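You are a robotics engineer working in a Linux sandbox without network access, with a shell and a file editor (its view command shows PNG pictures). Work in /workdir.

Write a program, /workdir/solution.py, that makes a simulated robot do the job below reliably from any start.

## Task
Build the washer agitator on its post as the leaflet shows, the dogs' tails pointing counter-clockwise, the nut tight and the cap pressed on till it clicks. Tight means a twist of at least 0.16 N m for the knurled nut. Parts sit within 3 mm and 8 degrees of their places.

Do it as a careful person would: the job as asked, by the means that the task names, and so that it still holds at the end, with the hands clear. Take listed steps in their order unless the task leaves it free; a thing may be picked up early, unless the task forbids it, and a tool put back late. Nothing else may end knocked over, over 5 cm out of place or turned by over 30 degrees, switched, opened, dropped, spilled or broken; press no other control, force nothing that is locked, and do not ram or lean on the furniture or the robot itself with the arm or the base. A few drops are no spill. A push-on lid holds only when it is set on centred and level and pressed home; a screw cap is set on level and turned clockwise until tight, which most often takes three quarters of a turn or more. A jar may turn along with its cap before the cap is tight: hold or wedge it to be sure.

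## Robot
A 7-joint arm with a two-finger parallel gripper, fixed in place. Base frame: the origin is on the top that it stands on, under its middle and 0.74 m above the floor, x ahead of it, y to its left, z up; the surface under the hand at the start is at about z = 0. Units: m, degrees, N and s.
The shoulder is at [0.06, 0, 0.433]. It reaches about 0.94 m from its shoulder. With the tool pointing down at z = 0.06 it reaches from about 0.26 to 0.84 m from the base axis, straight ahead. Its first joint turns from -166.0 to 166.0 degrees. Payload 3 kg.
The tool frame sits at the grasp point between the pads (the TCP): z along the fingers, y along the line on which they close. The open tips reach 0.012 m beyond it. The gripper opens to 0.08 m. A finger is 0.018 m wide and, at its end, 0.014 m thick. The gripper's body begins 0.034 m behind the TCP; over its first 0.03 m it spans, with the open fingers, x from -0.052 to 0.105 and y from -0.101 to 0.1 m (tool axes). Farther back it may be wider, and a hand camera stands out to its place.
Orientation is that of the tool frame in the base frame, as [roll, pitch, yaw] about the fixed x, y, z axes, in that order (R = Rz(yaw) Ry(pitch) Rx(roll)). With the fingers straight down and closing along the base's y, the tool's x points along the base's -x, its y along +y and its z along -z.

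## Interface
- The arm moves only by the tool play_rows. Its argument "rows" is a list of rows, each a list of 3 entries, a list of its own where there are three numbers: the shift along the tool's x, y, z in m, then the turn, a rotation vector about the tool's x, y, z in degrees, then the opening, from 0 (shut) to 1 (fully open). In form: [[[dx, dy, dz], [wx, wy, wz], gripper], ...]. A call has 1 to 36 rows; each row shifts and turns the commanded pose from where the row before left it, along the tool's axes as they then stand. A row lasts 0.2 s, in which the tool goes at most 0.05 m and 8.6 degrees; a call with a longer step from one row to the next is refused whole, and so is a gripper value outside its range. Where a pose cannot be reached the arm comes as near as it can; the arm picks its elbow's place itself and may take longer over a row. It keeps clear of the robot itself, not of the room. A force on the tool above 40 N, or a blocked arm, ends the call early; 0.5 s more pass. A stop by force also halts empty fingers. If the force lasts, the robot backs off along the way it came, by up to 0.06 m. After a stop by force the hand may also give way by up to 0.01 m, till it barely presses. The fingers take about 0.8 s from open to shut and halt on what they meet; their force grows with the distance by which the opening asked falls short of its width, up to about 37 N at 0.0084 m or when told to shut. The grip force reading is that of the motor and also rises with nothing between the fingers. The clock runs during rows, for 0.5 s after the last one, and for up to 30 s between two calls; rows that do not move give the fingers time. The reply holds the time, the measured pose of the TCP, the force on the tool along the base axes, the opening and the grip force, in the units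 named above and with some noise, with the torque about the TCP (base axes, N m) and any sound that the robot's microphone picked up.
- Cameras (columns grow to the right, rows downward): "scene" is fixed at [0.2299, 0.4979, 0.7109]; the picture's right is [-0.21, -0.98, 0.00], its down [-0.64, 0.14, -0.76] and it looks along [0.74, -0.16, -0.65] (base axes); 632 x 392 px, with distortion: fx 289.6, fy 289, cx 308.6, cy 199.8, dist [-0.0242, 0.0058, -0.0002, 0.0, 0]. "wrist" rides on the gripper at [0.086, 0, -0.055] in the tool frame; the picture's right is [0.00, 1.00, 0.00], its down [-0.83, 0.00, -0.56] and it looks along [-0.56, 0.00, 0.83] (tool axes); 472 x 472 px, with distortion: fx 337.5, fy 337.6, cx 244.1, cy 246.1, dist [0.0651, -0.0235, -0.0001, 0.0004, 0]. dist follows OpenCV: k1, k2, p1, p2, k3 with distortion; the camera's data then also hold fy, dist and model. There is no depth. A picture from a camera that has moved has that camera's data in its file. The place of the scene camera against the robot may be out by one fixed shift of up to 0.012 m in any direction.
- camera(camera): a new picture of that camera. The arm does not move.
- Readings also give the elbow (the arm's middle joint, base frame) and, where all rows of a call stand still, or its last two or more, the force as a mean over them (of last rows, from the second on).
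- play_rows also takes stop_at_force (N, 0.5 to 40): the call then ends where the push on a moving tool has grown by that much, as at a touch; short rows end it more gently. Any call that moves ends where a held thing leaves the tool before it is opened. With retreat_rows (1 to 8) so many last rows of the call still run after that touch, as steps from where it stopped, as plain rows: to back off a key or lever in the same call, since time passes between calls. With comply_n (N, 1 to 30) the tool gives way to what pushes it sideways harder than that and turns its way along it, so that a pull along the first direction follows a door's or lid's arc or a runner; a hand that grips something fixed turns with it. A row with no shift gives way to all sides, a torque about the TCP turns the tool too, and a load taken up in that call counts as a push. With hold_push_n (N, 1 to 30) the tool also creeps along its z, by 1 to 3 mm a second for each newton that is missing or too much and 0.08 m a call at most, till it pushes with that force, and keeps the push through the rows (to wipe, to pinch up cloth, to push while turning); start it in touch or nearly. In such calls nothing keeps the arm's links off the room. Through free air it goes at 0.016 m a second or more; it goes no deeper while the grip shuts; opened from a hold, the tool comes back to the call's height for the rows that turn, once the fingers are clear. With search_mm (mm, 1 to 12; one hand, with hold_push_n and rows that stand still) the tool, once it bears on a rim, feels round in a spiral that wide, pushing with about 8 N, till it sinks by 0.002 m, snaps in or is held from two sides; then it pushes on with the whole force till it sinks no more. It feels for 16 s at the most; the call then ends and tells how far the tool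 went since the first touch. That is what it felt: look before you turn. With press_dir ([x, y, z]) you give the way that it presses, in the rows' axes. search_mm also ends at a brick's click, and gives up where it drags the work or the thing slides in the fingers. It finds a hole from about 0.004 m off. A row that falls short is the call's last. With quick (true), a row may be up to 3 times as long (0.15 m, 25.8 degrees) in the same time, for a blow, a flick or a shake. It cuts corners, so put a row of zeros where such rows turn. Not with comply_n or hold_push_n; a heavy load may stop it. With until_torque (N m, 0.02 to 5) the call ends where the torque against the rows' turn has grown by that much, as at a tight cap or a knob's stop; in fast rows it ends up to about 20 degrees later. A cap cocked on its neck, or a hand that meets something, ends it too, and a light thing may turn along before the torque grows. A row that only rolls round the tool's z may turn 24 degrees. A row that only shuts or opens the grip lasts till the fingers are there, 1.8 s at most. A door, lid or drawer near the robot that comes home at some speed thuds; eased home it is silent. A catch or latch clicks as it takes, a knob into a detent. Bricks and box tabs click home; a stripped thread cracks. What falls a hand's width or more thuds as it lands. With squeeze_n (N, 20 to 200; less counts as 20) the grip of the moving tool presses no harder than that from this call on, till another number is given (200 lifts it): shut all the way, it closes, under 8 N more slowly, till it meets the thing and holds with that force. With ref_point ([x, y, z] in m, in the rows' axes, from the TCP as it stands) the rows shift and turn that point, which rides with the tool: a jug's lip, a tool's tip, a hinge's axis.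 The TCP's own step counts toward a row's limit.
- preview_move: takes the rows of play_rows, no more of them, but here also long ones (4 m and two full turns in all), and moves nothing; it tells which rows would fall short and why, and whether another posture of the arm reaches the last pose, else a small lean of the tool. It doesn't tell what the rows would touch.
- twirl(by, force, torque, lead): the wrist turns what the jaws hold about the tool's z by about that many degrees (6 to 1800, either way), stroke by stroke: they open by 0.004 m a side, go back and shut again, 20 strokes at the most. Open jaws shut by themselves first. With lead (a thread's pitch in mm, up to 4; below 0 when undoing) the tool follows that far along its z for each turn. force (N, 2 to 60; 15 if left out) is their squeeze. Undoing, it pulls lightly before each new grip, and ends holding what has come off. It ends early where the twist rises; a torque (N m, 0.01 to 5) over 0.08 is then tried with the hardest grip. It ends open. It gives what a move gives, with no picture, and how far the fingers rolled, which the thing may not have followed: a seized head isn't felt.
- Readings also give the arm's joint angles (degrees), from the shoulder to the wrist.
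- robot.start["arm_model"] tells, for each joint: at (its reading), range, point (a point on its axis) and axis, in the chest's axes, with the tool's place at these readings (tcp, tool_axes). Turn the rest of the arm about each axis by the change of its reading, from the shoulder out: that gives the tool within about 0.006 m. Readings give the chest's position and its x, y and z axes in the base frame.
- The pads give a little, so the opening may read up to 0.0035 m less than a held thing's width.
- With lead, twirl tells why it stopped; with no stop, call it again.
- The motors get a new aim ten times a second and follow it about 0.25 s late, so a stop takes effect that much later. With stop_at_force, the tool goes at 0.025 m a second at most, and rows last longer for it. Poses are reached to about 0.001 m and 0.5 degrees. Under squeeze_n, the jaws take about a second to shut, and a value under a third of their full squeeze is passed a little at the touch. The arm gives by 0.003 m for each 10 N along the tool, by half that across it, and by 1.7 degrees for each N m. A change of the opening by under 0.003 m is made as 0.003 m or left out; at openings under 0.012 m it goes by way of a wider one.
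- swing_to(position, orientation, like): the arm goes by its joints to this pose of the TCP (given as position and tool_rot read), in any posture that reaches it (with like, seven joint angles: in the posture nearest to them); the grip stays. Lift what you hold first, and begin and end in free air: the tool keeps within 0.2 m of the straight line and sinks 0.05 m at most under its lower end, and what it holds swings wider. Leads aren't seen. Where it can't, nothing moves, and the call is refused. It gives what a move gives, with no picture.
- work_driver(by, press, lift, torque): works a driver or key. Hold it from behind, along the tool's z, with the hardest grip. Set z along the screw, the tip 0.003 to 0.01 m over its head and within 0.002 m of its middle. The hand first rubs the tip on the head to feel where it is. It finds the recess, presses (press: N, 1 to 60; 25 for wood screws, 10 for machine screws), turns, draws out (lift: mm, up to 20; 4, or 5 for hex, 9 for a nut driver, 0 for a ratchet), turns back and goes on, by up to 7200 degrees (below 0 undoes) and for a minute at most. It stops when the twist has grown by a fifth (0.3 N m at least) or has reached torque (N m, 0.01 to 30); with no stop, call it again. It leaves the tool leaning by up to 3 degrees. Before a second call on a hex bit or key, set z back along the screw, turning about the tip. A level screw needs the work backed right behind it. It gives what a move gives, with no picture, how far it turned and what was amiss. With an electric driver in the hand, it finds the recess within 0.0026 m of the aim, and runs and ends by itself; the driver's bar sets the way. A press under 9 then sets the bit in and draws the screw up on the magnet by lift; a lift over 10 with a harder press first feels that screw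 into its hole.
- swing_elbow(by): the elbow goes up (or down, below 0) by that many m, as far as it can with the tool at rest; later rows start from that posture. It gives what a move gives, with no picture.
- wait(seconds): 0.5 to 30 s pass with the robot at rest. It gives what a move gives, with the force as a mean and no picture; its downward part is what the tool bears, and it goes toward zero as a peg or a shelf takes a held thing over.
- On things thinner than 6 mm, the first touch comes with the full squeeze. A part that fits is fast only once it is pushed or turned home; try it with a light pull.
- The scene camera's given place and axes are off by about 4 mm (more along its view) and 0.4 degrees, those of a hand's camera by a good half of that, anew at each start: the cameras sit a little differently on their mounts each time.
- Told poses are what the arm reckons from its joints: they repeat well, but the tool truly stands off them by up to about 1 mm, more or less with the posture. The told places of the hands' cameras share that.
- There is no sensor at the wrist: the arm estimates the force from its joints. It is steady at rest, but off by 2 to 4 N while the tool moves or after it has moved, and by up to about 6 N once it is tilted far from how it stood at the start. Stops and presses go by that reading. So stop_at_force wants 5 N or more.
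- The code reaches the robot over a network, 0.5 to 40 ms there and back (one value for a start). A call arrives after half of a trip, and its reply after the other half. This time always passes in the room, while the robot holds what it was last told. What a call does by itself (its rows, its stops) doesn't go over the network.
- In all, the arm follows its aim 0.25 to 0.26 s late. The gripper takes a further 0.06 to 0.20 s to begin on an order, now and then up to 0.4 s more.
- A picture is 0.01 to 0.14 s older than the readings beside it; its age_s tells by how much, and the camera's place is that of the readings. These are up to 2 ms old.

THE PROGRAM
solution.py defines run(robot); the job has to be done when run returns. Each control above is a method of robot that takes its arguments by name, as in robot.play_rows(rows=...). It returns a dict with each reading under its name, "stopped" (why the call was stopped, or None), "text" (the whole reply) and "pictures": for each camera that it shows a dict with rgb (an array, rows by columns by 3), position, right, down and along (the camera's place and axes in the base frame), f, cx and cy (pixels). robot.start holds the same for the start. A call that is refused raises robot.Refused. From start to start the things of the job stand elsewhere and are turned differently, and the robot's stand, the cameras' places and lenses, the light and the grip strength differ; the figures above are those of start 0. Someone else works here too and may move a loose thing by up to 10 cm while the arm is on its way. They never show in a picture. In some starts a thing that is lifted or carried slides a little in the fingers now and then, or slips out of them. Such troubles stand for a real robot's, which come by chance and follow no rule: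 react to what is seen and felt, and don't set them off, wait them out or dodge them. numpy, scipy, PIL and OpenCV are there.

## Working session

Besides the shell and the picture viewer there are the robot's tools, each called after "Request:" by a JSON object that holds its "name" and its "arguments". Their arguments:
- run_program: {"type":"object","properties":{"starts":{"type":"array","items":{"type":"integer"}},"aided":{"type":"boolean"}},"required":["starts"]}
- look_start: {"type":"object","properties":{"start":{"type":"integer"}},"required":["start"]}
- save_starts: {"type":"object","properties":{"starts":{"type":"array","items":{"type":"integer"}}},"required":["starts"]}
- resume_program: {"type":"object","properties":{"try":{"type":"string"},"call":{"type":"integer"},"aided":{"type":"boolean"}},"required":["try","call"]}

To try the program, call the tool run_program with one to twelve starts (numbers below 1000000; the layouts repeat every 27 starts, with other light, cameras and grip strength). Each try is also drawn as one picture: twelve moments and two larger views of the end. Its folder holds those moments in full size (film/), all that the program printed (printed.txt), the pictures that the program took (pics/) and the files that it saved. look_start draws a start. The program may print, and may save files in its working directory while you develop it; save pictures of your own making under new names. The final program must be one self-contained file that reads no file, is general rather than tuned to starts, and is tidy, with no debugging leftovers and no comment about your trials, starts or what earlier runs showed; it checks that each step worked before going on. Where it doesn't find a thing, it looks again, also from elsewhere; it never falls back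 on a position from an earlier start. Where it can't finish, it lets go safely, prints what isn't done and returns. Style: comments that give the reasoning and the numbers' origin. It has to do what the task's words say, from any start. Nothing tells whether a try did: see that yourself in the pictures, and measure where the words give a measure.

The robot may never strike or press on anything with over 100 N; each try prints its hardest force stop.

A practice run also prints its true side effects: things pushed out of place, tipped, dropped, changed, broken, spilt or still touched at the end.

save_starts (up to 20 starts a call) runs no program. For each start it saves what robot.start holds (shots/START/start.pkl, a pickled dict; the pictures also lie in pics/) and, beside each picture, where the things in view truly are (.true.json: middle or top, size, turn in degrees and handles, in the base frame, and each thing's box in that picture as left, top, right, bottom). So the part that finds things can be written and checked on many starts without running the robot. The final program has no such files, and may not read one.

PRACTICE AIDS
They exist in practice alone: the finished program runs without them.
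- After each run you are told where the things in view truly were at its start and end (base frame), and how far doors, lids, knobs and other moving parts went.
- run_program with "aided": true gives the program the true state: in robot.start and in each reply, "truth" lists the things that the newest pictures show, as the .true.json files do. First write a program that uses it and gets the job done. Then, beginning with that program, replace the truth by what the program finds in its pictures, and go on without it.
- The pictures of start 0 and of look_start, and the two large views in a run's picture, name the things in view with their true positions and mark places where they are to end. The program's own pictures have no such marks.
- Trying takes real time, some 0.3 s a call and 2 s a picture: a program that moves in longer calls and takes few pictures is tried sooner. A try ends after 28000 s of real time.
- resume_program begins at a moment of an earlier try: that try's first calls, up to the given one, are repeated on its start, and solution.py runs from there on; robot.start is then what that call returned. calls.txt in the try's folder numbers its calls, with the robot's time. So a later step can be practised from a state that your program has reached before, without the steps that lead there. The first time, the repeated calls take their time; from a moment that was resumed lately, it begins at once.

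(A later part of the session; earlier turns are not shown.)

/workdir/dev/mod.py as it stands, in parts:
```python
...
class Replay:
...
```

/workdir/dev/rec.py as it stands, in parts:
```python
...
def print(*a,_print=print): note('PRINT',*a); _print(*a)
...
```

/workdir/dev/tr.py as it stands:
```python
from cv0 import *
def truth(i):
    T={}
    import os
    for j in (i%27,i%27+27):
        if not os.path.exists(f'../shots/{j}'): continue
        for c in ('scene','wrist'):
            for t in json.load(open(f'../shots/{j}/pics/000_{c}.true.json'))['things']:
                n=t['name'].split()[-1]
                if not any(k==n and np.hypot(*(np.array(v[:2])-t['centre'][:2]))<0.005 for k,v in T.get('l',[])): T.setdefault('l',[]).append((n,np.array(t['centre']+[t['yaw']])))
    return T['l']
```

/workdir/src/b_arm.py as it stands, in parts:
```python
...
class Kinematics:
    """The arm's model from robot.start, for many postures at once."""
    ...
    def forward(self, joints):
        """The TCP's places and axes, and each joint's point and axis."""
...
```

```bash
cd /workdir; cat src/g_job.py; cat dev/rec.py dev/build.sh
```

```text
# ---------------------------------------------------------------------------------------------
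# The hand: gripping, carrying and letting go
# ---------------------------------------------------------------------------------------------

STAND_OFF = 0.07  # this far back along the fingers, a part lies in the middle of the hand camera's picture
TOUCH = 6  # N; the force reading is off by up to 4 N in a move


def backed(pose, by=STAND_OFF):
    return pose.shifted(-by * pose.R[:, 2])


@dataclass
class Grip:
    """A way to hold a part: the tool's pose in the part's frame, and the width between the pads."""
    tool: Pose
    width: float
    cost: float = 0.0

    @property
    def room(self):
        """The opening with which the fingers come down round the part."""
        return np.clip(self.width + 0.018, 0.04, FULL_OPENING)

    def approach(self, pose):
        return Approach([backed(pose * self.tool), pose * self.tool], self.cost, label=self)


def grip_on(kind, heading, tilt, cost=0.0):
    """A grip with the fingers' lowest corner 2 mm over what lies under them."""
    corner = 0.009 * abs(np.sin(tilt)) + 0.012 * np.cos(tilt)
    middle, width = np.zeros(3), kind.width
    if kind is DOG and abs(np.cos(heading)) > 0.9:
        middle = DOG_MIDDLE
    elif kind is DOG:
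        middle, width = DOG_MIDDLE / 2, 0.0128  # across; gripped askew, it turns square to the pads
    elif kind in (RING, CAM, KEEPER):
        middle = -0.002 * level(heading)  # short of the bore, so that the hand's body passes the post with more room
    return Grip(Pose(middle + UP * (kind.finger_floor + 0.002 + corner), hand_axes(heading, tilt)), width, cost)


def all_grips(kind):
    """The grips that serve to move a part about on the table."""
    headings = [(heading, 0) for heading in HEADINGS]
    if kind is DOG:
        headings = [(side + skew * DEG, abs(skew) / 10) for side in (0, np.pi) for skew in (0, -12, 12)]
        headings += [(side + skew * DEG, abs(skew) / 20) for side in (-np.pi / 2, np.pi / 2) for skew in range(-45, 46, 15)]
    return [grip_on(kind, heading, tilt * DEG, cost) for heading, cost in headings for tilt in (0, 20, 35, 48)]


class Hand:
    def __init__(self, arm, bench):
        self.arm, self.bench = arm, bench
        self.part = None  # the part between the fingers
        self.held = None  # its pose in the tool frame
        self.gripped = None  # the same, as it was when the fingers had shut

    @property
    def holding(self):
        return self.part is not None and self.arm.asked_opening == 0 and self.arm.opening > 0.005

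    @property
    def foot(self):
        """The held part's pose, from the arm's readings."""
        return self.arm.pose * self.held

    def tool_for(self, pose):
        """The tool's pose that puts the held part at this pose; a round part may keep its turn."""
        if not self.part.kind.period:
            pose = Pose.upright(pose.p, (self.arm.aim * self.held).yaw)
        return pose * self.held.inverse()

    def plan_pick(self, part, grips, pose=None):
        approaches = [grip.approach(pose or part.pose) for grip in grips]
        return self.arm.choose(approaches, grips[0].room, skip=[part]) if grips else None

    def check_place(self, part):
        """Measures a loose part from close by; it may have been moved since it was last seen."""
        kind = part.kind
        ranges = (0.004, 0.004, TINY, TINY, TINY, 12 * DEG if kind.period else TINY)
        pose, match = locate(self.arm.look(), kind, part.pose, ranges, [self.bench.base])
        if match < GOOD_MATCH:
            raise Trouble(f"the {kind.name} is not where it was")
        self.bench.put(part, pose)

    def pick(self, part, approach):
        arm, kind, grip = self.arm, part.kind, approach.label
        arm.set_opening(grip.room)
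        arm.travel(approach)
        self.check_place(part)
        arm.move(backed(part.pose * grip.tool), backed(part.pose * grip.tool, 0.035), step=0.015)
        arm.move(part.pose * grip.tool, step=0.005, stop_at_force=8)
        self.check_place(part)
        held = arm.pose.inverse() * part.pose
        arm.set_opening(0.0)
        if abs(arm.opening - grip.width) > 0.005:
            raise Trouble(f"the fingers did not close on the {kind.name}")
        self.bench.forget(part)
        self.part, self.held, self.gripped = part, held, held
        arm.load = kind.cylinders(held)
        arm.move(arm.aim.raised(0.012), backed(arm.aim.raised(0.012), 0.04), step=0.012)
        self.measure(arm.look(), 50 * DEG if grip.width < kind.width else 8 * DEG)

    def measure(self, picture, twist=8 * DEG):
        """Finds the part in the hand again; it may have slid between the pads, or turned on them.
        Tells whether it could be made out."""
        kind, tool = self.part.kind, picture.tool
        if not self.holding:
            raise Trouble(f"the {kind.name} has slipped out of the fingers")
        frame, twist = Pose.upright(tool.p, heading_and_tilt(tool.R)[0]), twist if kind.period else TINY
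        best = (None, 0.0)
        for slide, pitch in ((0.004, 6 * DEG), (0.012, 25 * DEG)):
            if best[1] < GOOD_MATCH + 0.2:
                found = locate(picture, kind, tool * self.held, (slide, 0.0025, slide, 1 * DEG, pitch, twist),
                               [self.bench.base, *self.bench.stack], frame)
                best = max(best, found, key=lambda item: item[1])
        if best[1] > GOOD_MATCH:
            self.held = tool.inverse() * best[0]
        self.part.pose, self.arm.load = tool * self.held, kind.cylinders(self.held)
        return best[1] > GOOD_MATCH

    def check_grip(self):
        """The fingers and the hand's body have only a few millimetres to spare at the post."""
        slid = self.gripped * self.held.inverse()
        if np.linalg.norm(slid.p[[0, 2]]) > 0.004 or abs(turn_vector(slid.R)[1]) > 7 * DEG:
            raise Trouble(f"the {self.part.kind.name} has slid in the fingers")

    def lower(self, pose):
        """Lowers the held part to a little under this pose, or until it touches something."""
        self.arm.play(between(self.arm.aim, self.tool_for(pose.raised(-0.002)), 0.004), stop_at_force=TOUCH)

    def let_go(self):
        arm = self.arm
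        if arm.asked_opening == 0:
            arm.set_opening(min(arm.opening + 0.010, FULL_OPENING))
        arm.load, self.part = (), None
        arm.move(backed(arm.aim), step=0.012)
        arm.set_opening(FULL_OPENING)

    def put_down(self, poses):
        """Sets the held part on the table, at the best of these poses."""
        arm, bench, part = self.arm, self.bench, self.part
        tools = [pose * self.held.inverse() for pose in poses]
        approach = arm.choose([Approach([tool.raised(0.04), tool, backed(tool)], label=pose)
                               for tool, pose in zip(tools, poses)], arm.opening + 0.012)
        if approach is None:
            raise Trouble(f"there is no way to set the {part.kind.name} down")
        arm.travel(approach)
        self.measure(arm.look())
        self.lower(approach.label)
        if not self.holding:
            raise Trouble(f"the {part.kind.name} has slipped out of the fingers")
        bench.loose.append(part)
        bench.put(part, approach.label)
        self.let_go()

    def relocate(self, part, final_grips):
        """Moves a part to a free place, turned so that it can be taken with one of the final grips."""
        kind = part.kind
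        pick = self.plan_pick(part, all_grips(kind))
        if pick is None:
            raise Trouble(f"there is no way to grip the {kind.name}")
        options = []
        for spot in self.bench.free_spots(part):
            for yaw in HEADINGS[::2]:
                pose = Pose.upright(spot, yaw)
                down = self.plan_pick(part, [pick.label], pose)
                again = down and (self.plan_pick(part, final_grips, pose) if kind is DOG else down)
                if again:
                    options.append((down.cost + again.cost, pose))
            if options:
                self.pick(part, pick)
                self.put_down([pose for _, pose in sorted(options, key=lambda option: option[0])[:2]])
                return
        raise Trouble(f"there is no free place for the {kind.name}")


# ---------------------------------------------------------------------------------------------
# The job
# ---------------------------------------------------------------------------------------------

NUT_TWIST = 0.28  # N m; 0.16 is asked for, and the arm's reading of it may be off by 0.1
NUT_PITCH = 1.25  # mm, as for an M8 thread
NUT_TRAVEL = 0.0075  # from where the nut meets the thread down to the auger


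class Job:
    def __init__(self, robot):
        self.arm = Arm(robot)
        self.bench = Bench(self.arm)
        self.hand = Hand(self.arm, self.bench)

    def run(self):
        self.bench.survey()
        for kind in STEPS:
            self.install(kind)
        self.arm.move(self.arm.aim.raised(0.05))

    def install(self, kind):
        for attempt in range(7):
            self.arm.variety = 0.5 * attempt
            try:
                if attempt:
                    self.recover(kind)
                self.fetch(kind)
                self.set_on()
                return
            except Trouble as trouble:
                print(f"{kind.name}: {trouble}")
        raise Trouble(f"the {kind.name} could not be put in its place")

    def recover(self, kind):
        self.empty_hand()
        self.bench.survey_again(kind)

    def empty_hand(self):
        """Sets down what the hand still holds, and draws it clear."""
        arm, bench, hand = self.arm, self.bench, self.hand
        if hand.holding:
            if level_distance(hand.foot.p, bench.base.pose.p) < 0.04:
                arm.move(arm.aim.raised(max(POST_TIP + 0.012 - hand.foot.p[2], 0)), step=0.005, stop_at_force=15)
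            hand.put_down([Pose.upright(spot, yaw) for spot in bench.free_spots(hand.part) for yaw in HEADINGS[::2]])
        else:
            with suppress(Trouble):  # the way back may lie beyond the arm's reach
                hand.let_go()
            arm.set_opening(FULL_OPENING)

    # Places

    def seats(self, kind):
        """The poses that a part of this kind may end in."""
        bench = self.bench
        if kind is DOG:
            pins = [self.support(DOG).pose * Pose.upright([0, 0, 0], k * 90 * DEG) * Pose.upright(PIN) for k in range(4)]
            return [pin for pin in pins if all(level_distance(pin.p, thing.pose.p) > 0.01 for thing in bench.stack)]
        yaws = np.arange(4) * 90 * DEG if kind is CAM else HEADINGS
        return [bench.base.pose * Pose.upright(UP * kind.seat, yaw) for yaw in yaws]

    def support(self, kind):
        """What a part of this kind is lined up with."""
        return self.bench.stack[STEPS.index(CAM)] if kind is DOG else self.bench.base

    def plan_setting(self, kind, tool):
        """The best way to bring a part, with the tool at this pose in its frame, down onto one of its seats."""
        bench, approaches = self.bench, []
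        for seat in self.seats(kind):
            over = seat.raised(0.027) if kind is DOG else seat.at_height(POST_TIP + 0.012)
            approaches.append(Approach([over * tool, seat * tool, backed(seat * tool)], label=seat))
        return self.arm.choose(approaches, kind.width + 0.008, skip=[bench.base, *bench.stack])

    def setting_grips(self, kind):
        """The grips with which a part of this kind can be brought to its place. Grips that lie a period
        apart need the same moves there. A dog is gripped with the camera toward the post."""
        period, grips = kind.period or 15 * DEG, []
        for rank, tilt in enumerate(np.radians(kind.tilts)):
            for heading in [np.pi] if kind is DOG else HEADINGS[:round(period / (15 * DEG))]:
                plan = self.plan_setting(kind, grip_on(kind, heading, tilt).tool)
                if plan:
                    grips += [grip_on(kind, heading + k * period, tilt, 0.3 * rank + plan.cost)
                              for k in range(round(2 * np.pi / period))]
        return grips

    def fetch(self, kind):
        """Ends with a part of this kind in the hand, gripped so that it can be set in its place."""
        bench, hand = self.bench, self.hand
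        parts = [thing for thing in bench.loose if thing.kind is kind]
        if not parts:
            raise Trouble(f"no {kind.name} is to be seen")
        part = min(parts, key=lambda thing: level_distance(thing.pose.p, bench.base.pose.p))
        bench.inspect(part)
        grips = self.setting_grips(kind)
        approach = hand.plan_pick(part, grips)
        if approach is None:
            hand.relocate(part, grips)
            bench.inspect(part)
            approach = hand.plan_pick(part, grips)
        if approach is None:
            raise Trouble(f"there is no way to grip the {kind.name}")
        hand.pick(part, approach)

    # Setting

    def line_up(self, seat):
        """Measures the part and what it goes onto in one picture, so that the camera's and the arm's own
        errors drop out. Gives the seat as it is seen from here."""
        bench, hand = self.bench, self.hand
        picture, support = self.arm.look(), self.support(hand.part.kind)
        if not hand.measure(picture):
            raise Trouble(f"the {hand.part.kind.name} can't be made out in the hand")
        others = [thing for thing in (bench.base, *bench.stack, hand.part) if thing is not support]
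        pose, match = locate(picture, support.kind, support.pose, (0.002, 0.002, 0.001, TINY, TINY, 3 * DEG), others)
        return pose * support.pose.inverse() * seat if match > GOOD_MATCH else seat

    def hover(self, seat, height):
        """Brings the part in line with its seat, with its foot at this height. Gives the seat as seen from there."""
        arm, hand = self.arm, self.hand
        arm.move(hand.tool_for(seat.at_height(height)), step=0.005, stop_at_force=TOUCH + 2)
        seat = self.line_up(seat)
        hand.check_grip()
        arm.move(hand.tool_for(seat.at_height(height)))
        return seat

    def feel_in(self, push):
        """Lets the part, which bears on a rim, feel round for the way in and go down it."""
        arm = self.arm
        arm.play([arm.aim] * 4, hold_push_n=push, search_mm=3, press_dir=(arm.aim.R.T @ -UP).tolist())

    def set_on(self):
        arm, bench, hand = self.arm, self.bench, self.hand
        part, kind = hand.part, hand.part.kind
        hand.check_grip()
        approach = self.plan_setting(kind, hand.held.inverse())
        if approach is None:
            raise Trouble(f"there is no way to bring the {kind.name} to its place")
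        arm.travel(approach)
        seat = self.hover(approach.label, hand.foot.p[2])
        for attempt in range(3):
            seat = self.hover(seat, kind.entry + 0.004)
            if {NUT: self.screw_on, CAP: self.press_on}.get(kind, self.slide_on)(seat, attempt):
                break
        else:
            raise Trouble(f"the {kind.name} does not go down to its place")
        hand.let_go()
        ranges = (0.003, 0.003, 0.004, TINY, TINY, 12 * DEG if kind.period else TINY)
        pose, match = locate(arm.look(), kind, seat, ranges, [bench.base, *bench.stack])
        bench.stack.append(part)
        bench.put(part, pose.at_height(seat.p[2]))

    def is_down(self, seat):
        """Whatever a part can catch on lies 6 mm or more over its seat."""
        return self.hand.foot.p[2] < seat.p[2] + 0.0025

    def slide_on(self, seat, attempt):
        """The cam's square bore has 3 degrees of play, so a retry turns the part by about that much."""
        self.hand.lower(seat * Pose.upright([0, 0, 0], (0, 2.5, -2.5)[attempt] * DEG))
        if not self.is_down(seat):
            self.feel_in(10)
        self.hand.measure(self.arm.look())
        return self.is_down(seat)

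    def press_on(self, seat, attempt):
        self.arm.sounds = ""
        self.hand.lower(seat)
        self.feel_in(30 if attempt else 25)
        self.hand.measure(self.arm.look())
        return self.is_down(seat) and ("snap" in self.arm.sounds or "click" in self.arm.sounds)

    def screw_on(self, seat, attempt):
        arm, hand = self.arm, self.hand
        hand.lower(seat.raised(NUT_TRAVEL))
        if not self.is_down(seat.raised(NUT_TRAVEL)):
            self.feel_in(10)
        hand.measure(arm.look())
        if not self.is_down(seat.raised(NUT_TRAVEL)):
            return False
        for _ in range(6):  # a call gives two to three of the six turns
            stopped = arm.call("twirl", by=1800, force=20, torque=NUT_TWIST, lead=NUT_PITCH)
            arm.aim, arm.asked_opening = arm.pose, arm.opening
            if stopped and self.nut_is_tight():
                return True
        raise Trouble("the nut does not get tight")

    def nut_is_tight(self):
        """The twist is read at rest, where the reading is steady. The arm gives by 1.7 degrees for each
        N m and the pads by more, so a step of 0.8 degrees adds about 0.15 N m to a nut that holds."""
        arm = self.arm
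        arm.set_opening(0.0)
        slack, tight = arm.reply["ft_torque"][2], False
        for _ in range(8):
            if not tight:
                arm.play([arm.aim * Pose.upright([0, 0, 0], 0.8 * DEG)] * 3)
                tight = abs(arm.reply["ft_torque"][2] - slack) > NUT_TWIST
        arm.set_opening(NUT.width + 0.012)
        return tight


def run(robot):
    Job(robot).run()


# ---- development wrapper: records every reply ----
import pickle, time, traceback, os
np.set_printoptions(precision=4,suppress=True,linewidth=170)
LOG=[]
def note(*a):
    LOG.append(' '.join(str(x) for x in a))
def mm(v,d=1): return '['+' '.join(f'{x*1000:.{d}f}' for x in v)+']'
STD=('t','stops so far','position','tool_rot','wrist_force','ft_torque','opening','grasp_force','joint angles','elbow','chest position','chest axes','mean force',"joints allow a turn about the tool's z of")
class Recorder:
    def __init__(self,robot):
        self._r=robot; self.start=robot.start; self.Refused=robot.Refused; self.log=[('start',{},robot.start)]
    def __getattr__(self,name):
        def call(**kw):
            try: r=getattr(self._r,name)(**kw)
            except self._r.Refused as e:
                self.log.append((name,kw,str(e))); note('REFUSED',name,e); raise
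            self.log.append((name,kw,r))
            if name!='camera':
                extra=' | '.join(l for l in r['text'].split('\n') if l.split(':')[0] not in STD)
                note(f"  #{len(self.log)-1} {name[:5]} {len(kw.get('rows',[]))}",{k:v for k,v in kw.items() if k not in('rows','position','orientation','like','press_dir')} or '',
                     f"t{r.get('t')} p{mm(r['position'])} F{r['wrist_force']} o{r['opening']*1000:.1f} g{r['grasp_force']}", np.round(r['joint angles']).astype(int).tolist() if name=='swing_to' else '',extra.replace('the force on the tool changed by as much as was asked; the commanded pose now lies on the row\'s line, as far along as the tool got','TOUCH')[:400])
            return r
        return call
_locate=locate
SHOTS=[]; FITS=[]
import sys
_look=Arm.look
def _l(self):
    p=_look(self); p.k=len(REC.log)-1; return p
Arm.look=_l
def locate(picture,kind,guess,ranges,others=(),frame=None):
    pose,match=_locate(picture,kind,guess,ranges,others,frame)
    f=frame or guess
    note(f" L{len(SHOTS)} #{len(REC.log)-1} {kind.name[-6:]} m{match:.2f} p{mm(pose.p)} yaw{pose.yaw/DEG:.1f} lean{pose.lean/DEG:.1f} d{mm((pose.p-guess.p)@f.R)} r{(turn_vector(pose.R@guess.R.T)@f.R/DEG).round(1)}")
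    sh=in_sight(picture,pose,kind.edges,[b for t in others for b in t.kind.blockers(t.pose)]+kind.blockers(pose))
    tp=lambda q: None if q is None else (q.p,q.R)
    FITS.append(dict(k=getattr(picture,'k',None),camera=tp(picture.camera),usable=np.packbits(picture.usable>0.5),tool=tp(picture.tool),kind=kind.name,guess=tp(guess),ranges=ranges,others=[(t.kind.name,tp(t.pose)) for t in others],frame=tp(frame),pose=tp(pose),match=match,who=sys._getframe(1).f_code.co_name))
    im=cv2.resize(picture.rgb.astype(np.uint8),None,fx=2,fy=2,interpolation=cv2.INTER_CUBIC)
    if len(sh.points):
        px,n=pixels_and_normals(picture,pose,sh); off,w=nearest_edges(picture,px,n,2)
        for p,o,ww in zip(px,off,w):
            cv2.circle(im,tuple(np.round(((p+0.5)*2-0.5)*4).astype(int).tolist()),6,(0,255,0) if (abs(o)<1 and ww>0.1) else (255,0,0),-1,cv2.LINE_AA,2)
        c=(px.max(0)+px.min(0)); h=int(max(60,(px.max(0)-px.min(0)).max()*1.25))
        im=cv2.getRectSubPix(im,(2*h,2*h),(float(c[0]),float(c[1])))
    im=cv2.resize(im,(400,400),interpolation=cv2.INTER_AREA); cv2.putText(im,f'L{len(SHOTS)} #{len(REC.log)-1} {match:.2f}',(4,18),0,0.6,(255,0,255),2)
    SHOTS.append(cv2.imencode('.jpg',im[:,:,::-1],[1,92])[1])
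    return pose,match
def traced(cls,name):
    f=getattr(cls,name)
    def g(self,*a,**k):
        note(f'{name}',*[getattr(x,'name',None) or getattr(getattr(x,'kind',None),'name','') for x in a])
        try: return f(self,*a,**k)
        except Trouble as e:
            note(f'TROUBLE in {name}: {e}'); raise
    setattr(cls,name,g)
for _c in (Job,Hand,Bench):
  for _n in ('install','inspect','pick','set_on','screw_on','relocate','recover','press_on','put_down','survey_again','find_stray','set_upright'):
    if hasattr(_c,_n): traced(_c,_n)
_fp=Bench.find_parts
def _f(self,*a):
    _fp(self,*a); note('  parts',*[f'{t.kind.name[-4:]}{mm(t.pose.p[:2],0)}' for t in self.loose])
Bench.find_parts=_f
_pk=Hand.pick
def _p(self,part,ap,*a):
    h,t=heading_and_tilt((part.pose*ap.label.tool).R); note(f'  grip cost {ap.cost:.1f} heading {h/DEG:.0f} tilt {t/DEG:.0f}'); return _pk(self,part,ap,*a)
Hand.pick=_p
def print(*a,_print=print): note('PRINT',*a); _print(*a)
_run=run
def run(robot):
    r=Recorder(robot); globals()['REC']=r; t=time.time()
    try: _run(r)
    except Exception: __import__('builtins').print(traceback.format_exc()[-200:]); note('\n'.join(l for l in traceback.format_exc().split('\n') if not l.startswith('    ') and ' in g' not in l))
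    finally:
        print=__import__('builtins').print
        if not os.environ.get('REPLAY'): pickle.dump(r.log,open('log.pkl','wb'))
        pickle.dump(SHOTS,open('shots.pkl','wb')); pickle.dump(FITS,open('fits.pkl','wb')); open('notes.txt','w').write('\n'.join(LOG)+'\n')
        print('calls',len(r.log),'real',round(time.time()-t),'cpu',round(time.process_time()))
#!/bin/bash
# usage: build.sh [extra files] -> solution.py
cd /workdir; cat src/[a-y]_*.py "$@" > solution.py; python3 -m py_compile solution.py && wc -l solution.py
```

```bash
cd /workdir; ls runs | tail -30; cat dev/nt.sh dev/jj.py; dev/nt.sh 021_start3 TROUBLE 8 2 1 260
```

```text
009_start0
009_start1
009_start10
009_start11
009_start2
009_start3
009_start4
009_start5
009_start6
009_start7
009_start8
009_start9
010_start1
011_start1
012_start1
013_start1
014_start1
015_start1
016_start1
017_start1
018_start1
019_start0
019_start1
020_start0
021_start2
021_start3
021_start4
021_start5
021_start6
021_start7
#!/bin/bash
# nt.sh RUN pattern before after
grep -n -m${5:-1} -B$3 -A$4 "$2" /workdir/runs/$1/notes.txt | sed 's/^[0-9]*[-:]//; s/the commanded pose is now the measured one//; s/stop_at_force/stop/; s/ lean0.0//; s/ r\[ *-\?0\. \+-\?0\. \+-\?0\. *\]//' | cut -c1-${6:-170}
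import pickle,sys
L=pickle.load(open(f'/workdir/runs/{sys.argv[1]}/log.pkl','rb'))
for k in map(int,sys.argv[2:]):
    n,kw,r=L[k]
    if isinstance(r,str): print(k,n,{a:b for a,b in kw.items() if a!='rows'},r)
    else: print(k,n,r.get('position'),r.get('tool_rot'),r.get('joint angles'),r.get('wrist_force'),r.get('ft_torque'),r.get('stopped'))
 L26 #79 et dog m0.81 p[395.6 407.2 0.6] yaw-121.4 d[-5.1 10.5 0.0] r[   0.    -0.  -121.4]
  grip cost 1.3 heading 59 tilt 10
pick ratchet dog 
  #80 play_ 1  t112.1 p[413.0 440.2 171.8] F[0.0, -1.6, -0.1] o45.1 g0.1  
  #81 swing 0  t116.6 p[395.1 392.5 84.9] F[1.2, 0.0, 0.3] o45.1 g0.0 [38, 37, 5, 133, -32, 1, -165] 
 L27 #82 et dog m1.00 p[396.9 406.9 0.6] yaw-122.0 d[-0.4 1.2 -0.0] r[ 0.  -0.  -0.6]
  #83 play_ 6  t118.4 p[399.3 396.6 50.1] F[0.7, -0.4, -0.3] o45.1 g0.0  
  #84 play_ 9 {'stop': 8} t120.6 p[403.0 402.0 18.7] F[1.6, -0.6, 0.0] o45.1 g0.3  stopped in row 8: TOUCH
TROUBLE in pick: a move was cut short (stopped in row 8: the force on the tool changed by as much as was asked; the commanded pose now lies on the row's line, as far along as the tool got)
PRINT ratchet dog: a move was cut short (stopped in row 8: the force on the tool changed by as much as was asked; the commanded pose now lies on the row's line, as far along as the tool got)
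recover ratchet dog
```

```bash
cd /workdir; dev/nt.sh 021_start7 'TROUBLE' 6 14 1 300
```

```text
 L51 #142 et dog m0.94 p[488.7 9.6 91.3] yaw89.7 lean1.5 d[0.0 0.1 -0.5] r[-0.  -1.5 -0. ]
 L52 #142 et cam m0.87 p[488.8 -20.2 61.0] yaw-3.5 d[0.4 -1.0 0.3] r[ 0.   0.  -3.2]
  #143 play_ 3  t197.3 p[484.3 9.1 109.4] F[-1.2, -1.3, -2.3] o25.5 g42.9  
  #144 play_ 4 {'stop': 8} t198.7 p[484.5 9.2 99.6] F[0.3, -1.1, -0.5] o25.5 g42.7  
 L53 #145 et dog m0.65 p[490.3 4.2 79.7] yaw87.9 lean0.4 d[4.7 -0.5 -2.8] r[ 0.  -0.5  1.1]
 L54 #145 et cam m0.81 p[488.6 -20.3 60.9] yaw-3.3 d[0.1 -1.0 0.2] r[ 0.  0. -3.]
TROUBLE in set_on: the ratchet dog has slid in the fingers
PRINT ratchet dog: the ratchet dog has slid in the fingers
recover ratchet dog
  #146 play_ 17 {'stop': 15} t202.7 p[484.2 8.8 172.8] F[-0.2, -1.4, -1.9] o25.5 g42.7  
put_down 
  #147 play_ 3  t204.1 p[483.9 8.9 179.4] F[0.0, -0.9, -1.3] o25.5 g42.6  
  #148 swing 0  t205.8 p[615.7 148.3 180.5] F[-1.6, -3.2, -1.5] o25.5 g43.1 [18, 33, 0, 108, -16, 55, -30] 
  #149 play_ 9  t208.2 p[615.8 147.3 60.5] F[0.5, -1.4, -1.0] o25.5 g42.6  
 L55 #150 et dog m0.90 p[621.1 144.0 43.4] yaw59.0 lean0.4 d[-4.6 0.3 2.9] r[-0.   0.4 -1. ]
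  #151 play_ 12 {'stop': 6} t211.3 p[613.4 143.8 16.9] F[-1.1, -1.0, 2.4] o25.2 g42.8  
  #152 play_ 1  t212.4 p[613.3 143.8 15.8] F[-0.4, -1.2, -0.3] o35.4 g0.0  
  #153 play_ 8  t214.6 p[625.9 164.4 81.3] F[-0.4, -1.1, -2.3] o35.4 g0.1  
  #154 play_ 1  t215.7 p[625.9 164.3 81.2] F[-0.4, -1.1, -2.3] o79.5 g0.2  
survey_again ratchet dog
  #155 swing 0  t218.3 p[488.5 -19.8 399.6] F[0.2, -0.7, -0.3] o79.5 g0.1 [-1, -18, -1, 143, -1, 55, 1] 
```

```bash
cd /workdir; python3 - <<'E'
import pickle
L=pickle.load(open('runs/021_start3/log.pkl','rb'))
for k in (83,84,85): print(k, L[k][0], L[k][2]['text'][:900]); print()
E
grep -n "stopped in row" runs/021_start3/notes.txt | grep -v TROUBLE | grep -v PRINT | cut -c1-150; cat runs/021_start3/printed.txt | tail -8; ls runs/021_start3 runs/021_start3/film
```

```text
83 play_rows t: 118.4
position: [0.3993, 0.3966, 0.0501]
tool_rot: [-180.0, -9.9, 58.1]
wrist_force: [0.7, -0.4, -0.3]
mean force: [0.79, -0.62, -0.52]
ft_torque: [0.16, 0.13, -0.07]
opening: 0.0451
grasp_force: 0.0
joint angles: [40.8, 43.0, 2.5, 129.1, -32.5, -1.8, -163.1]
elbow: [0.2661, 0.1829, 0.6079]
joints allow a turn about the tool's z of: [360.0, -80.0]
chest position: [-0.0, -0.0001, 0.433]
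chest axes: [[1.0, 0.0, 0.0], [0.0, 1.0, 0.0], [0.0, 0.0, 1.0]]

84 play_rows t: 120.6
position: [0.403, 0.402, 0.0187]
tool_rot: [179.9, -9.9, 58.1]
wrist_force: [1.6, -0.6, 0.0]
ft_torque: [0.24, 0.09, 0.02]
opening: 0.0451
grasp_force: 0.3
joint angles: [42.6, 48.6, 0.8, 124.7, -32.8, -3.4, -162.1]
elbow: [0.274, 0.1981, 0.5802]
joints allow a turn about the tool's z of: [360.0, -80.0]
chest position: [-0.0, -0.0001, 0.433]
chest axes: [[1.0, 0.0, 0.0], [0.0, 1.0, 0.0], [0.0, 0.0, 1.0]]
stopped in row 8: the force on the tool changed by as much as was asked; the commanded pose now lies on the row's line, as far along as the tool got

85 play_rows t: 122.8
position: [0.3965, 0.3922, 0.0875]
tool_rot: [-180.0, -9.9, 58.1]
wrist_force: [1.2, -1.0, -0.5]
mean force: [1.06, -1.17, -0.15]
ft_torque: [0.33, -0.14, 0.04]
opening: 0.0451
grasp_force: 0.1
joint angles: [36.7, 36.5, 6.2, 132.9, -34.3, 1.5, -162.5]
elbow: [0.258, 0.1589, 0.638]
joints allow a turn about the tool's z of: [360.0, -70.0]
chest position: [-0.0, -0.0001, 0.433]
chest axes: [[1.0, 0.0, 0.0], [0.0, 1.0, 0.0], [0.0, 0.0, 1.0]]

84:  #72 play_ 9 {'stop_at_force': 6} t104.8 p[433.4 261.4 94.3] F[-1.5, -1.5, 0.0] o22.0 g26.8  stopped in row 9: TOUCH
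100:  #84 play_ 9 {'stop_at_force': 8} t120.6 p[403.0 402.0 18.7] F[1.6, -0.6, 0.0] o45.1 g0.3  stopped in row 8: TOUCH
125:  #107 play_ 10 {'stop_at_force': 8} t161.4 p[402.2 401.9 18.5] F[0.7, -1.4, 0.8] o45.1 g0.2  stopped in row 9: TOUCH
150:  #130 play_ 9 {'stop_at_force': 8} t202.1 p[402.5 402.1 18.6] F[0.6, -1.4, 0.7] o45.1 g0.1  stopped in row 8: TOUCH
175:  #153 play_ 10 {'stop_at_force': 8} t242.8 p[402.8 401.4 18.6] F[-0.3, -1.0, 0.9] o45.1 g0.4  stopped in row 9: TOUCH
200:  #176 play_ 9 {'stop_at_force': 8} t282.0 p[402.9 402.1 18.7] F[0.9, -0.2, 0.4] o45.1 g0.4  stopped in row 8: TOUCH
226:  #200 play_ 10 {'stop_at_force': 8} t326.5 p[402.3 401.2 18.3] F[-0.1, -1.1, 0.8] o45.1 g0.1  stopped in row 9: TOUCH
251:  #223 play_ 10 {'stop_at_force': 8} t368.1 p[402.5 401.5 18.6] F[1.0, -0.4, 1.0] o45.1 g0.1  stopped in row 9: TOUCH
ratchet dog: a move was cut short (stopped in row 9: the force on the tool changed by as much as was asked; the commanded pose now lies on the row's line, as far along as the tool got)
ratchet dog: a move was cut short (stopped in row 9: the force on the tool changed by as much as was asked; the commanded pose now lies on the row's line, as far along as the tool got)
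       ~^^^^^^^^^^^^^
  File "solution.py", line 1297, in install
    raise Trouble(f"the {kind.name} could not be put in its place")
<run_path>.Trouble: the ratchet dog could not be put in its place

calls 224 real 207 cpu 34
runs/021_start3:
calls.txt
film
film.png
fits.pkl
log.pkl
notes.txt
pics
printed.txt
shots.pkl
solution.py

runs/021_start3/film:
00_0s.png
01_26s.png
02_53s.png
03_73s.png
04_92s.png
05_117s.png
06_137s.png
07_180s.png
08_216s.png
09_261s.png
10_330s.png
11_368s.png
```

```bash
cd /workdir; dev/nt.sh 021_start7 'install knurled' 0 40 1 250
```

```text
install knurled nut
inspect knurled nut
  #291 swing 0  t404.4 p[380.5 68.2 174.4] F[0.6, -2.4, -0.1] o80.0 g0.1 [9, 13, 1, 146, 6, 55, 4] 
 L101 #292 ed nut m0.88 p[342.0 69.2 0.1] yaw-0.0 d[0.3 0.1 0.0]
 L102 #292 cap m0.99 p[257.2 -15.5 0.1] yaw-0.0 d[-0.7 -0.9 0.0]
  grip cost 2.3 heading 135 tilt -0
pick knurled nut 
  #293 play_ 1  t405.7 p[380.7 68.0 174.2] F[0.0, -1.7, -2.1] o44.9 g0.0  
  #294 swing 0  t408.1 p[341.8 69.0 92.8] F[-1.0, -0.3, -1.3] o44.9 g0.0 [12, 23, 3, 169, 6, -12, 54] 
 L103 #295 ed nut m0.97 p[342.1 70.2 0.1] yaw-0.0 d[0.1 1.1 0.0]
  #296 play_ 6  t409.9 p[341.7 70.3 56.9] F[-1.8, 0.4, -1.0] o44.9 g0.1  
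  #297 play_ 10 {'stop': 8} t412.4 p[341.8 70.0 21.8] F[-0.9, -0.6, -1.1] o44.9 g0.0  
 L104 #298 ed nut m0.74 p[342.9 69.6 0.1] yaw-0.0 d[0.7 -0.7 0.0]
  #299 play_ 1  t413.6 p[341.9 70.0 21.9] F[-1.0, -0.5, -0.3] o26.7 g43.0  
  #300 play_ 7  t415.5 p[341.8 70.0 73.8] F[0.1, -0.9, -0.8] o26.7 g43.3  
 L105 #301 ed nut m0.85 p[342.2 70.4 52.8] yaw0.0 lean0.1 d[0.7 -0.2 0.6] r[-0.  -0.1  0. ]
set_on
  #302 play_ 15  t419.9 p[342.0 70.4 255.7] F[-0.7, 0.9, -1.4] o26.7 g42.7  out of reach, approached as far as the arm can: row 10 (row 10: joint 5, 6 at its end (1 is at the shoulder); short by 0.015 m and 1.0 degrees)
TROUBLE in set_on: a move was cut short (out of reach)
PRINT knurled nut: a move was cut short (out of reach)
recover knurled nut
put_down 
REFUSED swing_to it found no way there; nothing moved
TROUBLE in put_down: swing_to was refused (it found no way there; nothing moved)
TROUBLE in recover: swing_to was refused (it found no way there; nothing moved)
PRINT knurled nut: swing_to was refused (it found no way there; nothing moved)
recover knurled nut
put_down 
REFUSED swing_to it found no way there; nothing moved
TROUBLE in put_down: swing_to was refused (it found no way there; nothing moved)
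TROUBLE in recover: swing_to was refused (it found no way there; nothing moved)
PRINT knurled nut: swing_to was refused (it found no way there; nothing moved)
recover knurled nut
put_down 
REFUSED swing_to it found no way there; nothing moved
TROUBLE in put_down: swing_to was refused (it found no way there; nothing moved)
TROUBLE in recover: swing_to was refused (it found no way there; nothing moved)
PRINT knurled nut: swing_to was refused (it found no way there; nothing moved)
recover knurled nut
put_down 
REFUSED swing_to it found no way there; nothing moved
```

```bash
cd /workdir; python3 - <<'E'
import pickle,numpy as np
L=pickle.load(open('runs/021_start7/log.pkl','rb'))
print(L[0][2]['arm_model'])
for k in (294,297,300,302): print(k, L[k][0], L[k][2]['position'],L[k][2]['joint angles'],L[k][2]['elbow'])
print(L[303][1])
L=pickle.load(open('runs/021_start6/log.pkl','rb'))
for k,(n,kw,r) in enumerate(L):
    if isinstance(r,str):
        print(k,kw,r); print(L[k-1][2].get('position'),L[k-1][2].get('tool_rot'),L[k-1][2].get('joint angles'))
E
cat dev/mod.py; cat dev/rp.py
```

```text
{'at': [-6.72, -18.95, -15.58, 140.07, -5.93, 58.48, -18.38], 'range': [[-164.0, 164.0], [-99.0, 99.0], [-164.0, 164.0], [6.0, 174.0], [-164.0, 164.0], [-33.0, 179.0], [-209.0, 119.0]], 'point': [[0.06, 0.0, 0.0], [0.06, 0.0, 0.0], [-0.0419, 0.012, 0.2989], [0.0301, -0.0188, 0.3247], [0.3785, -0.1436, 0.1932], [0.3785, -0.1436, 0.1932], [0.4618, -0.1713, 0.0861]], 'axis': [[0.0, 0.0, 1.0], [0.117, 0.9931, 0.0], [-0.3226, 0.038, 0.9458], [0.3649, 0.9269, 0.0872], [0.808, -0.2687, -0.5244], [0.3151, 0.949, -0.0008], [-0.0021, -0.0002, -1.0]], 'slides': [False, False, False, False, False, False, False], 'tcp': [0.4616, -0.1714, -0.0139], 'tool_axes': [[-1.0, -0.0001, 0.0021], [-0.0001, 1.0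, -0.0002], [-0.0021, -0.0002, -1.0]]}
294 swing_to [0.3418, 0.069, 0.0928] [11.7, 22.8, 3.3, 168.7, 5.7, -11.5, 54.3] [0.253, 0.0448, 0.6922]
297 play_rows [0.3418, 0.07, 0.0218] [13.3, 41.3, 0.6, 160.7, 0.7, -21.9, 58.2] [0.3229, 0.0629, 0.616]
300 play_rows [0.3418, 0.07, 0.0738] [13.2, 28.0, 0.9, 166.8, 1.1, -14.7, 58.0] [0.2748, 0.0519, 0.6731]
302 play_rows [0.342, 0.0704, 0.2557] [-53.1, 9.2, 72.1, 144.9, 164.0, -32.6, -103.0] [0.1681, -0.0129, 0.7408]
{'position': [0.5244848335841326, 0.08165776181248713, 0.1858616082487824], 'like': [-14.393060760017907, 22.353166697473814, 36.085382216991476, 141.78111443673822, 81.9589981578906, -13.367216022910428, -46.74568203268062], 'orientation': [166.95901041277938, 16.828720562853867, 157.68235101663876]}
232 {'position': [0.6399881102878304, -0.2935396675284144, 0.1], 'like': [-33.64316996665824, 57.562968877081936, -0.5683389257338655, 79.23557857156489, 31.653397143956937, 67.85131342532671, 37.6859800405988], 'orientation': [179.9177959707803, -35.0534743256023, 89.66204430960002]} it found no way there; nothing moved
[0.6081, -0.5814, 0.1002] [179.8, -35.2, -65.5] [-51.9, 65.9, 3.6, 72.9, -60.5, 13.2, -109.7]
import glob,os
src=''.join(open(f).read() for f in sorted(glob.glob('/workdir/src/[a-y]_*.py')))
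exec(compile(src,'all','exec'),globals())
import pickle,json
from cv0 import mont, loadpic, grid
from tr import truth
np.set_printoptions(precision=4,suppress=True,linewidth=170)
def told(p,R,pic):
    return Pose(np.array(p),R).inverse()*Picture(pic).camera
def loadp(f,opening=0.08):
    d=pickle.load(open(f,'rb')); m=told(d['p'],d['R'],d['pic']); return Picture(d['pic'],m,m,opening)
def startpics(i):
    s=pickle.load(open(f'/workdir/shots/{i}/start.pkl','rb'))
    m=told(s['position'],Rotation.from_euler('xyz',s['tool_rot'],degrees=True).as_matrix(),s['pictures']['wrist'])
    return Picture(s['pictures']['scene']),Picture(s['pictures']['wrist'],m,m,0.08)
def overlay(picture,pose,edges,blockers,half=None,zoom=2,reach=2):
    sh=in_sight(picture,pose,edges,blockers)
    px,n=pixels_and_normals(picture,pose,sh); off,w=nearest_edges(picture,px,n,reach)
    im=cv2.resize(picture.rgb.astype(np.uint8),None,fx=zoom,fy=zoom,interpolation=cv2.INTER_CUBIC)
    for p,o,ww in zip(px,off,w):
        c=(0,255,0) if (abs(o)<1 and ww>0.1) else (255,0,0)
        cv2.circle(im,tuple(np.round(((p+0.5)*zoom-0.5)*4).astype(int).tolist()),4,c,-1,cv2.LINE_AA,2)
    if half:
        u,v=((px.max(0)+px.min(0))/2*zoom).astype(int) if len(px) else (236*zoom,236*zoom); h=int(half*zoom)
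        im=cv2.copyMakeBorder(im,h,h,h,h,0)[v:v+2*h,u:u+2*h]
    return im
class Replay:
    class Refused(Exception): pass
    def __init__(self,run):
        d=sorted(glob.glob(f'/workdir/runs/{run}*'))[-1]; self.dir=d
        self.log=pickle.load(open(d+'/log.pkl','rb')); self.start=self.log[0][2]; self.k=0
    def __getattr__(self,name):
        def call(**kw):
            self.k+=1; n,k0,r=self.log[self.k]
            if n!=name: raise RuntimeError(f'replay diverged at {self.k}: {name} vs {n}')
            if isinstance(r,str): raise self.Refused(r)
            return r
        return call
    def pics(self,mount=None):
        a=Arm(self); out=[]; op=0.08
        for k,(n,kw,r) in enumerate(self.log):
            if n=='camera': out.append((k,Picture(r['pictures']['wrist'],mount or a.told_mount,a.told_mount,op)))
            elif not isinstance(r,str): op=r['opening']
        return out

KINDS={k.name:k for k in (BASE,*STEPS)}
def fits(run,kinds=None):
    d=sorted(glob.glob(f'/workdir/runs/{run}*'))[-1]
    L=pickle.load(open(d+'/log.pkl','rb')); F=pickle.load(open(d+'/fits.pkl','rb')); out=[]; P=lambda q: None if q is None else Pose(*q)
    for i,f in enumerate(F):
        if (kinds and f['kind'] not in kinds) or f['k'] is None: continue
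        r=L[f['k']][2]; p=Picture(r['pictures']['wrist']); p.camera=P(f['camera']); p.tool=P(f['tool'])
        p.usable=np.unpackbits(f['usable'])[:p.usable.size].reshape(p.usable.shape).astype(np.float32)
        out.append(dict(f,i=i,run=run,picture=p,kind=KINDS[f['kind']],guess=P(f['guess']),frame=P(f['frame']),pose=P(f['pose']),others=[Thing(KINDS[n],P(q)) for n,q in f['others']],truth=r.get('truth')))
    return out
# replay a recorded run through the current sources: python3 rp.py RUN [patch.py]
import sys,os
os.environ['REPLAY']='1'
from mod import *
import mod
G=vars(mod)
if len(sys.argv)>2: exec(open(sys.argv[2]).read(),G)
exec(compile(open('/workdir/dev/rec.py').read(),'rec','exec'),G)
r=Replay(sys.argv[1]); os.makedirs('/workdir/tmp/rp',exist_ok=True); os.chdir('/workdir/tmp/rp')
G['run'](r)
```

View /workdir/runs/021_start3/film/05_117s.png

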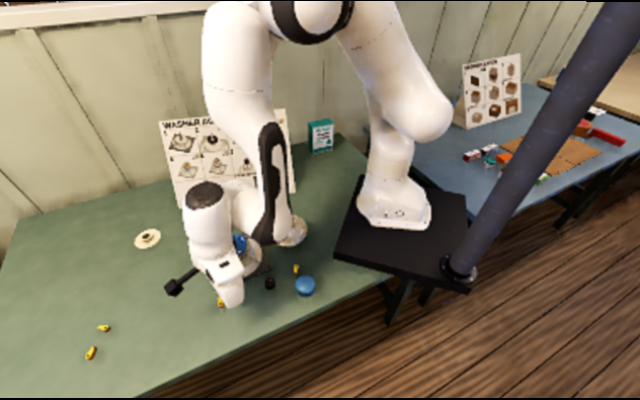

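```bash
cd /workdir/dev; cat > t9.py <<'E'
from mod import *
r=Replay('021_start3'); kin=Kinematics(r.start)
for k in (83,84,107,130):
    q=np.radians(r.log[k][2]['joint angles'])[None]
    p,R,pts,ax=kin.forward(q); pts,ax=pts[0],ax[0]
    z=ax[4]; y=ax[5]; x=np.cross(y,z)
    base=[t for t in r.log[0][2]['truth'] if 'base' in t['name']] if isinstance(r.log[0][2]['truth'],list) else None
    tip=np.array([0.431,0.261,0.142])
    print(k,'wrist',pts[5],'axis6',y,'axis5',z,'tip in link5',(tip-pts[5])@np.column_stack([x,y,z]))
print(base)
E
python3 t9.py; find / -iname "*panda*" -o -iname "*franka*" -o -iname "*fr3*" 2>/dev/null | grep -v ^/proc | head -3
```

```text
83 wrist [0.3581 0.2821 0.2391] axis6 [-0.964   0.2614 -0.0489] axis5 [ 0.0814  0.115  -0.99  ] tip in link5 [ 0.0146 -0.0711  0.0996]
84 wrist [0.3637 0.2876 0.2084] axis6 [-0.9677  0.2461 -0.0543] axis5 [ 0.078   0.0873 -0.9931] tip in link5 [ 0.0165 -0.0681  0.0688]
107 wrist [0.3673 0.287  0.2085] axis6 [-0.9795  0.1917 -0.0619] axis5 [ 0.0807  0.0922 -0.9925] tip in link5 [ 0.0207 -0.0633  0.0688]
130 wrist [0.3688 0.2854 0.2085] axis6 [-0.9807  0.1849 -0.0632] axis5 [ 0.0812  0.0917 -0.9925] tip in link5 [ 0.0198 -0.0613  0.0689]
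[]
```

```bash
cd /workdir; sed -n 80,88p runs/021_start3/calls.txt | cut -c1-150; python3 - <<'E'
import pickle
L=pickle.load(open('/workdir/runs/021_start3/log.pkl','rb'))
print(L[84][1]); 
t=L[82][2]['truth']
print(str(t)[:1500])
E
cat > solution.py <<'E'
import numpy as np
from scipy.spatial.transform import Rotation
def run(robot):
    R=Rotation.from_euler('xyz',robot.start['tool_rot'],degrees=True).as_matrix()
    g=0.045/0.08
    r=robot.play_rows(rows=[[[0,0,0.005],[0,0,0],g]]*5+[[[0,0,0],[0,0,0],g]]*3)
    print(r['position'],r['wrist_force'],r['ft_torque'])
    for k in range(9):
        r=robot.play_rows(rows=[[[0,0,0.0015],[0,0,0],g]]+[[[0,0,0],[0,0,0],g]]*3)
        print(r['position'],r['wrist_force'],r['ft_torque'],r['stopped'])
        if abs(r['wrist_force'][2])>10: break
    robot.camera(camera='wrist'); robot.camera(camera='scene')
E
```

```text
80 112.1 s play_rows
81 116.6 s swing_to
82 116.7 s camera
83 118.4 s play_rows
84 120.6 s play_rows
85 122.8 s play_rows
86 123.9 s play_rows
87 124.7 s play_rows
88 129.3 s swing_to
{'rows': [[[0.0, 5.551115123125783e-17, 0.005000000000000011], [-2.960135452368781e-17, 0.0, -5.2195174664893996e-18], np.float64(0.5625)], [[0.0, 0.0, 0.0049999999999999975], [-2.960135415904766e-17, 0.0, -5.219517402192556e-18], np.float64(0.5625)], [[0.0, 0.0, 0.0050000000000000044], [-2.960135452368779e-17, 0.0, -5.2195174664893996e-18], np.float64(0.5625)], [[0.0, 0.0, 0.004999999999999984], [-2.960135415904766e-17, 0.0, -5.219517402193262e-18], np.float64(0.5625)], [[0.0, -2.7755575615628914e-17, 0.0050000000000000044], [-2.960135452368783e-17, 0.0, -5.219517466488693e-18], np.float64(0.5625)], [[0.0, 0.0, 0.0050000000000000044], [-2.960135452368779e-17, 0.0, -5.2195174664893996e-18], np.float64(0.5625)], [[0.0, -2.7755575615628914e-17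, 0.0049999999999999906], [-2.960135415904766e-17, 0.0, -5.219517402192556e-18], np.float64(0.5625)], [[0.0, 0.0, 0.0], [0.0, 0.0, 0.0], np.float64(0.5625)], [[0.0, 0.0, 0.0], [0.0, 0.0, 0.0], np.float64(0.5625)]], 'stop_at_force': 8}
[{'name': 'bearing ring', 'centre': [0.431, 0.261, 0.055], 'size': [0.052, 0.052, 0.01], 'yaw': 93.0, 'tilt': 0, 'foot_top_z': [0.05, 0.06]}, {'name': 'ratchet cam', 'centre': [0.431, 0.261, 0.077], 'size': [0.077, 0.077, 0.034], 'yaw': -45.0, 'tilt': 0, 'foot_top_z': [0.06, 0.094]}, {'name': 'ratchet dog', 'centre': [0.245, 0.246, 0.006], 'size': [0.012, 0.026, 0.012], 'yaw': 22.0, 'tilt': 0, 'foot_top_z': [0.0, 0.012]}, {'name': 'ratchet dog', 'centre': [0.641, 0.558, 0.006], 'size': [0.012, 0.026, 0.012], 'yaw': -72.0, 'tilt': 0, 'foot_top_z': [0.0, 0.012]}, {'name': 'ratchet dog', 'centre': [0.622, 0.611, 0.006], 'size': [0.012, 0.026, 0.012], 'yaw': -157.0, 'tilt': 0, 'foot_top_z': [0.0, 0.012]}, {'name': 'ratchet dog', 'centre': [0.402, 0.403, 0.006], 'size': [0.012, 0.026, 0.012], 'yaw': -123.0, 'tilt': 0, 'foot_top_z': [0.0, 0.012]}, {'name': 'dog keeper', 'centre': [0.743, 0.288, 0.008], 'size': [0.075, 0.075, 0.015], 'yaw': -177.0, 'tilt': 0, 'foot_top_z': [0.0, 0.015]}, {'name': 'spiral auger', 'centre': [0.309, 0.13, 0.041], 'size': [0.105, 0.116, 0.082], 'yaw': -19.0, 'tilt': 0, 'foot_top_z': [0.0, 0.082]}, {'name': 'knurled nut', 'centre': [0.298, 0.312, 0.01], 'size': [0.027, 0.027, 0.02], 'yaw': -110.0, 'tilt': 0, 'foot_top_z': [0.0, 0.02]}, {'name': 'agitator cap', 'centre': [0.202, 0.288, 0.016], 'size': [0.054, 0.054, 0.031], 'yaw': -132.0, 'tilt': 0, 'foot_top_z': [0.0, 0.031]}]
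```

Request:
{"name": "resume_program", "arguments": {"try": "021_start3", "call": 83}}

```text
start 3: the program ran to its end; ended at 131 s after 11 calls; force stops 0; side effects: none; picture: runs/022_start3/film.png
truly, at the start (base frame, m): bearing ring middle [0.342, 0.364, 0.005], turned 123.0 degrees; ratchet cam middle [0.486, 0.446, 0.017], turned -85.0 degrees; ratchet dog middle [0.245, 0.246, 0.006], turned 22.0 degrees; ratchet dog middle [0.641, 0.558, 0.006], turned -72.0 degrees; ratchet dog middle [0.622, 0.611, 0.006], turned -157.0 degrees; ratchet dog middle [0.402, 0.403, 0.006], turned -123.0 degrees; dog keeper middle [0.743, 0.288, 0.008], turned -177.0 degrees; spiral auger middle [0.309, 0.13, 0.041], turned -19.0 degrees; knurled nut middle [0.298, 0.312, 0.01], turned -110.0 degrees; agitator cap middle [0.202, 0.288, 0.016], turned -132.0 degrees
truly, at the end (base frame, m): ratchet cam middle [0.431, 0.261, 0.077], turned -45.0 degrees; ratchet dog middle [0.245, 0.246, 0.006], turned 22.0 degrees; ratchet dog middle [0.641, 0.558, 0.006], turned -72.0 degrees; ratchet dog middle [0.622, 0.611, 0.006], turned -157.0 degrees; ratchet dog middle [0.402, 0.403, 0.006], turned -123.0 degrees; dog keeper middle [0.743, 0.288, 0.008], turned -177.0 degrees; spiral auger middle [0.309, 0.13, 0.041], turned -19.0 degrees; knurled nut middle [0.298, 0.312, 0.01], turned -110.0 degrees; agitator cap middle [0.202, 0.288, 0.016], turned -132.0 degrees
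[0.4015, 0.4006, 0.0256] [1.7, -0.7, 0.3] [0.23, 0.18, 0.0]
[0.4015, 0.4008, 0.0242] [1.3, -0.1, -0.1] [0.24, 0.11, 0.05] None
[0.4014, 0.4017, 0.0228] [1.5, -0.7, 0.3] [0.24, 0.14, 0.02] None
[0.4018, 0.4017, 0.0212] [0.9, -0.6, -0.1] [0.15, -0.12, 0.12] None
[0.4019, 0.4018, 0.0196] [1.0, -0.3, -0.4] [0.25, -0.14, 0.01] None
[0.4021, 0.4019, 0.0185] [1.3, -0.4, 0.0] [0.24, -0.2, -0.01] None
[0.4021, 0.402, 0.0183] [0.3, -1.8, 4.4] [0.11, -0.29, -0.06] None
[0.4022, 0.402, 0.0182] [-2.5, -3.6, 7.6] [-0.01, -0.32, -0.16] None
[0.4023, 0.4022, 0.018] [-3.2, -6.2, 10.6] [-0.09, -0.38, -0.22] None
```

```bash
cd /workdir; ls runs/022_start3 runs/022_start3/pics runs/022_start3/film; cd dev; cat > t10.py <<'E'
from mod import *
r=Replay('021_start3'); kin=Kinematics(r.start)
q=np.radians(r.log[84][2]['joint angles'])[None]
p,R,pts,ax=kin.forward(q); p=p[0];pts,ax=pts[0],ax[0]
J=np.vstack([np.cross(ax,p-pts).T,ax.T])
for name,pt,n in (('tip l5',[0.431,0.261,0.142],5),('tip l6',[0.431,0.261,0.142],6),('finger',p+[0.025,-0.016,-0.013],7)):
  for F in ([0,0,10],[-2,-3,10],[-7,3,7]):
    tau=np.array([ax[i]@np.cross(np.array(pt)-pts[i],F) if i<n else 0 for i in range(7)])
    print(name,F,np.linalg.pinv(J.T)@tau)
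E
python3 t10.py
```

```text
runs/022_start3:
calls.txt
film
film.png
pics
printed.txt
solution.py

runs/022_start3/film:
00_0s.png
01_12s.png
02_32s.png
03_47s.png
04_59s.png
05_73s.png
06_80s.png
07_92s.png
08_105s.png
09_117s.png
10_130s.png
11_131s.png

runs/022_start3/pics:
113_wrist.json
113_wrist.png
114_scene.json
114_scene.png
tip l5 [0, 0, 10] [-0.4662 -0.1108  9.8312 -1.3049 -0.5384 -0.1357]
tip l5 [-2, -3, 10] [-2.2755 -3.6973  9.6016 -0.577  -0.7569 -0.2546]
tip l5 [-7, 3, 7] [-5.8964  2.799   7.1807 -1.309  -0.4919 -0.4432]
tip l6 [0, 0, 10] [-0.2979  0.0634  9.9555 -1.4276 -0.4266 -0.127 ]
tip l6 [-2, -3, 10] [-1.6696 -3.0703 10.0493 -1.0187 -0.3546 -0.2236]
tip l6 [-7, 3, 7] [-5.9235  2.7709  7.1607 -1.2892 -0.5099 -0.4445]
finger [0, 0, 10] [-0.    0.   10.   -0.16 -0.25 -0.  ]
finger [-2, -3, 10] [-2.    -3.    10.    -0.199 -0.224 -0.107]
finger [-7, 3, 7] [-7.     3.     7.    -0.073 -0.084 -0.037]
```

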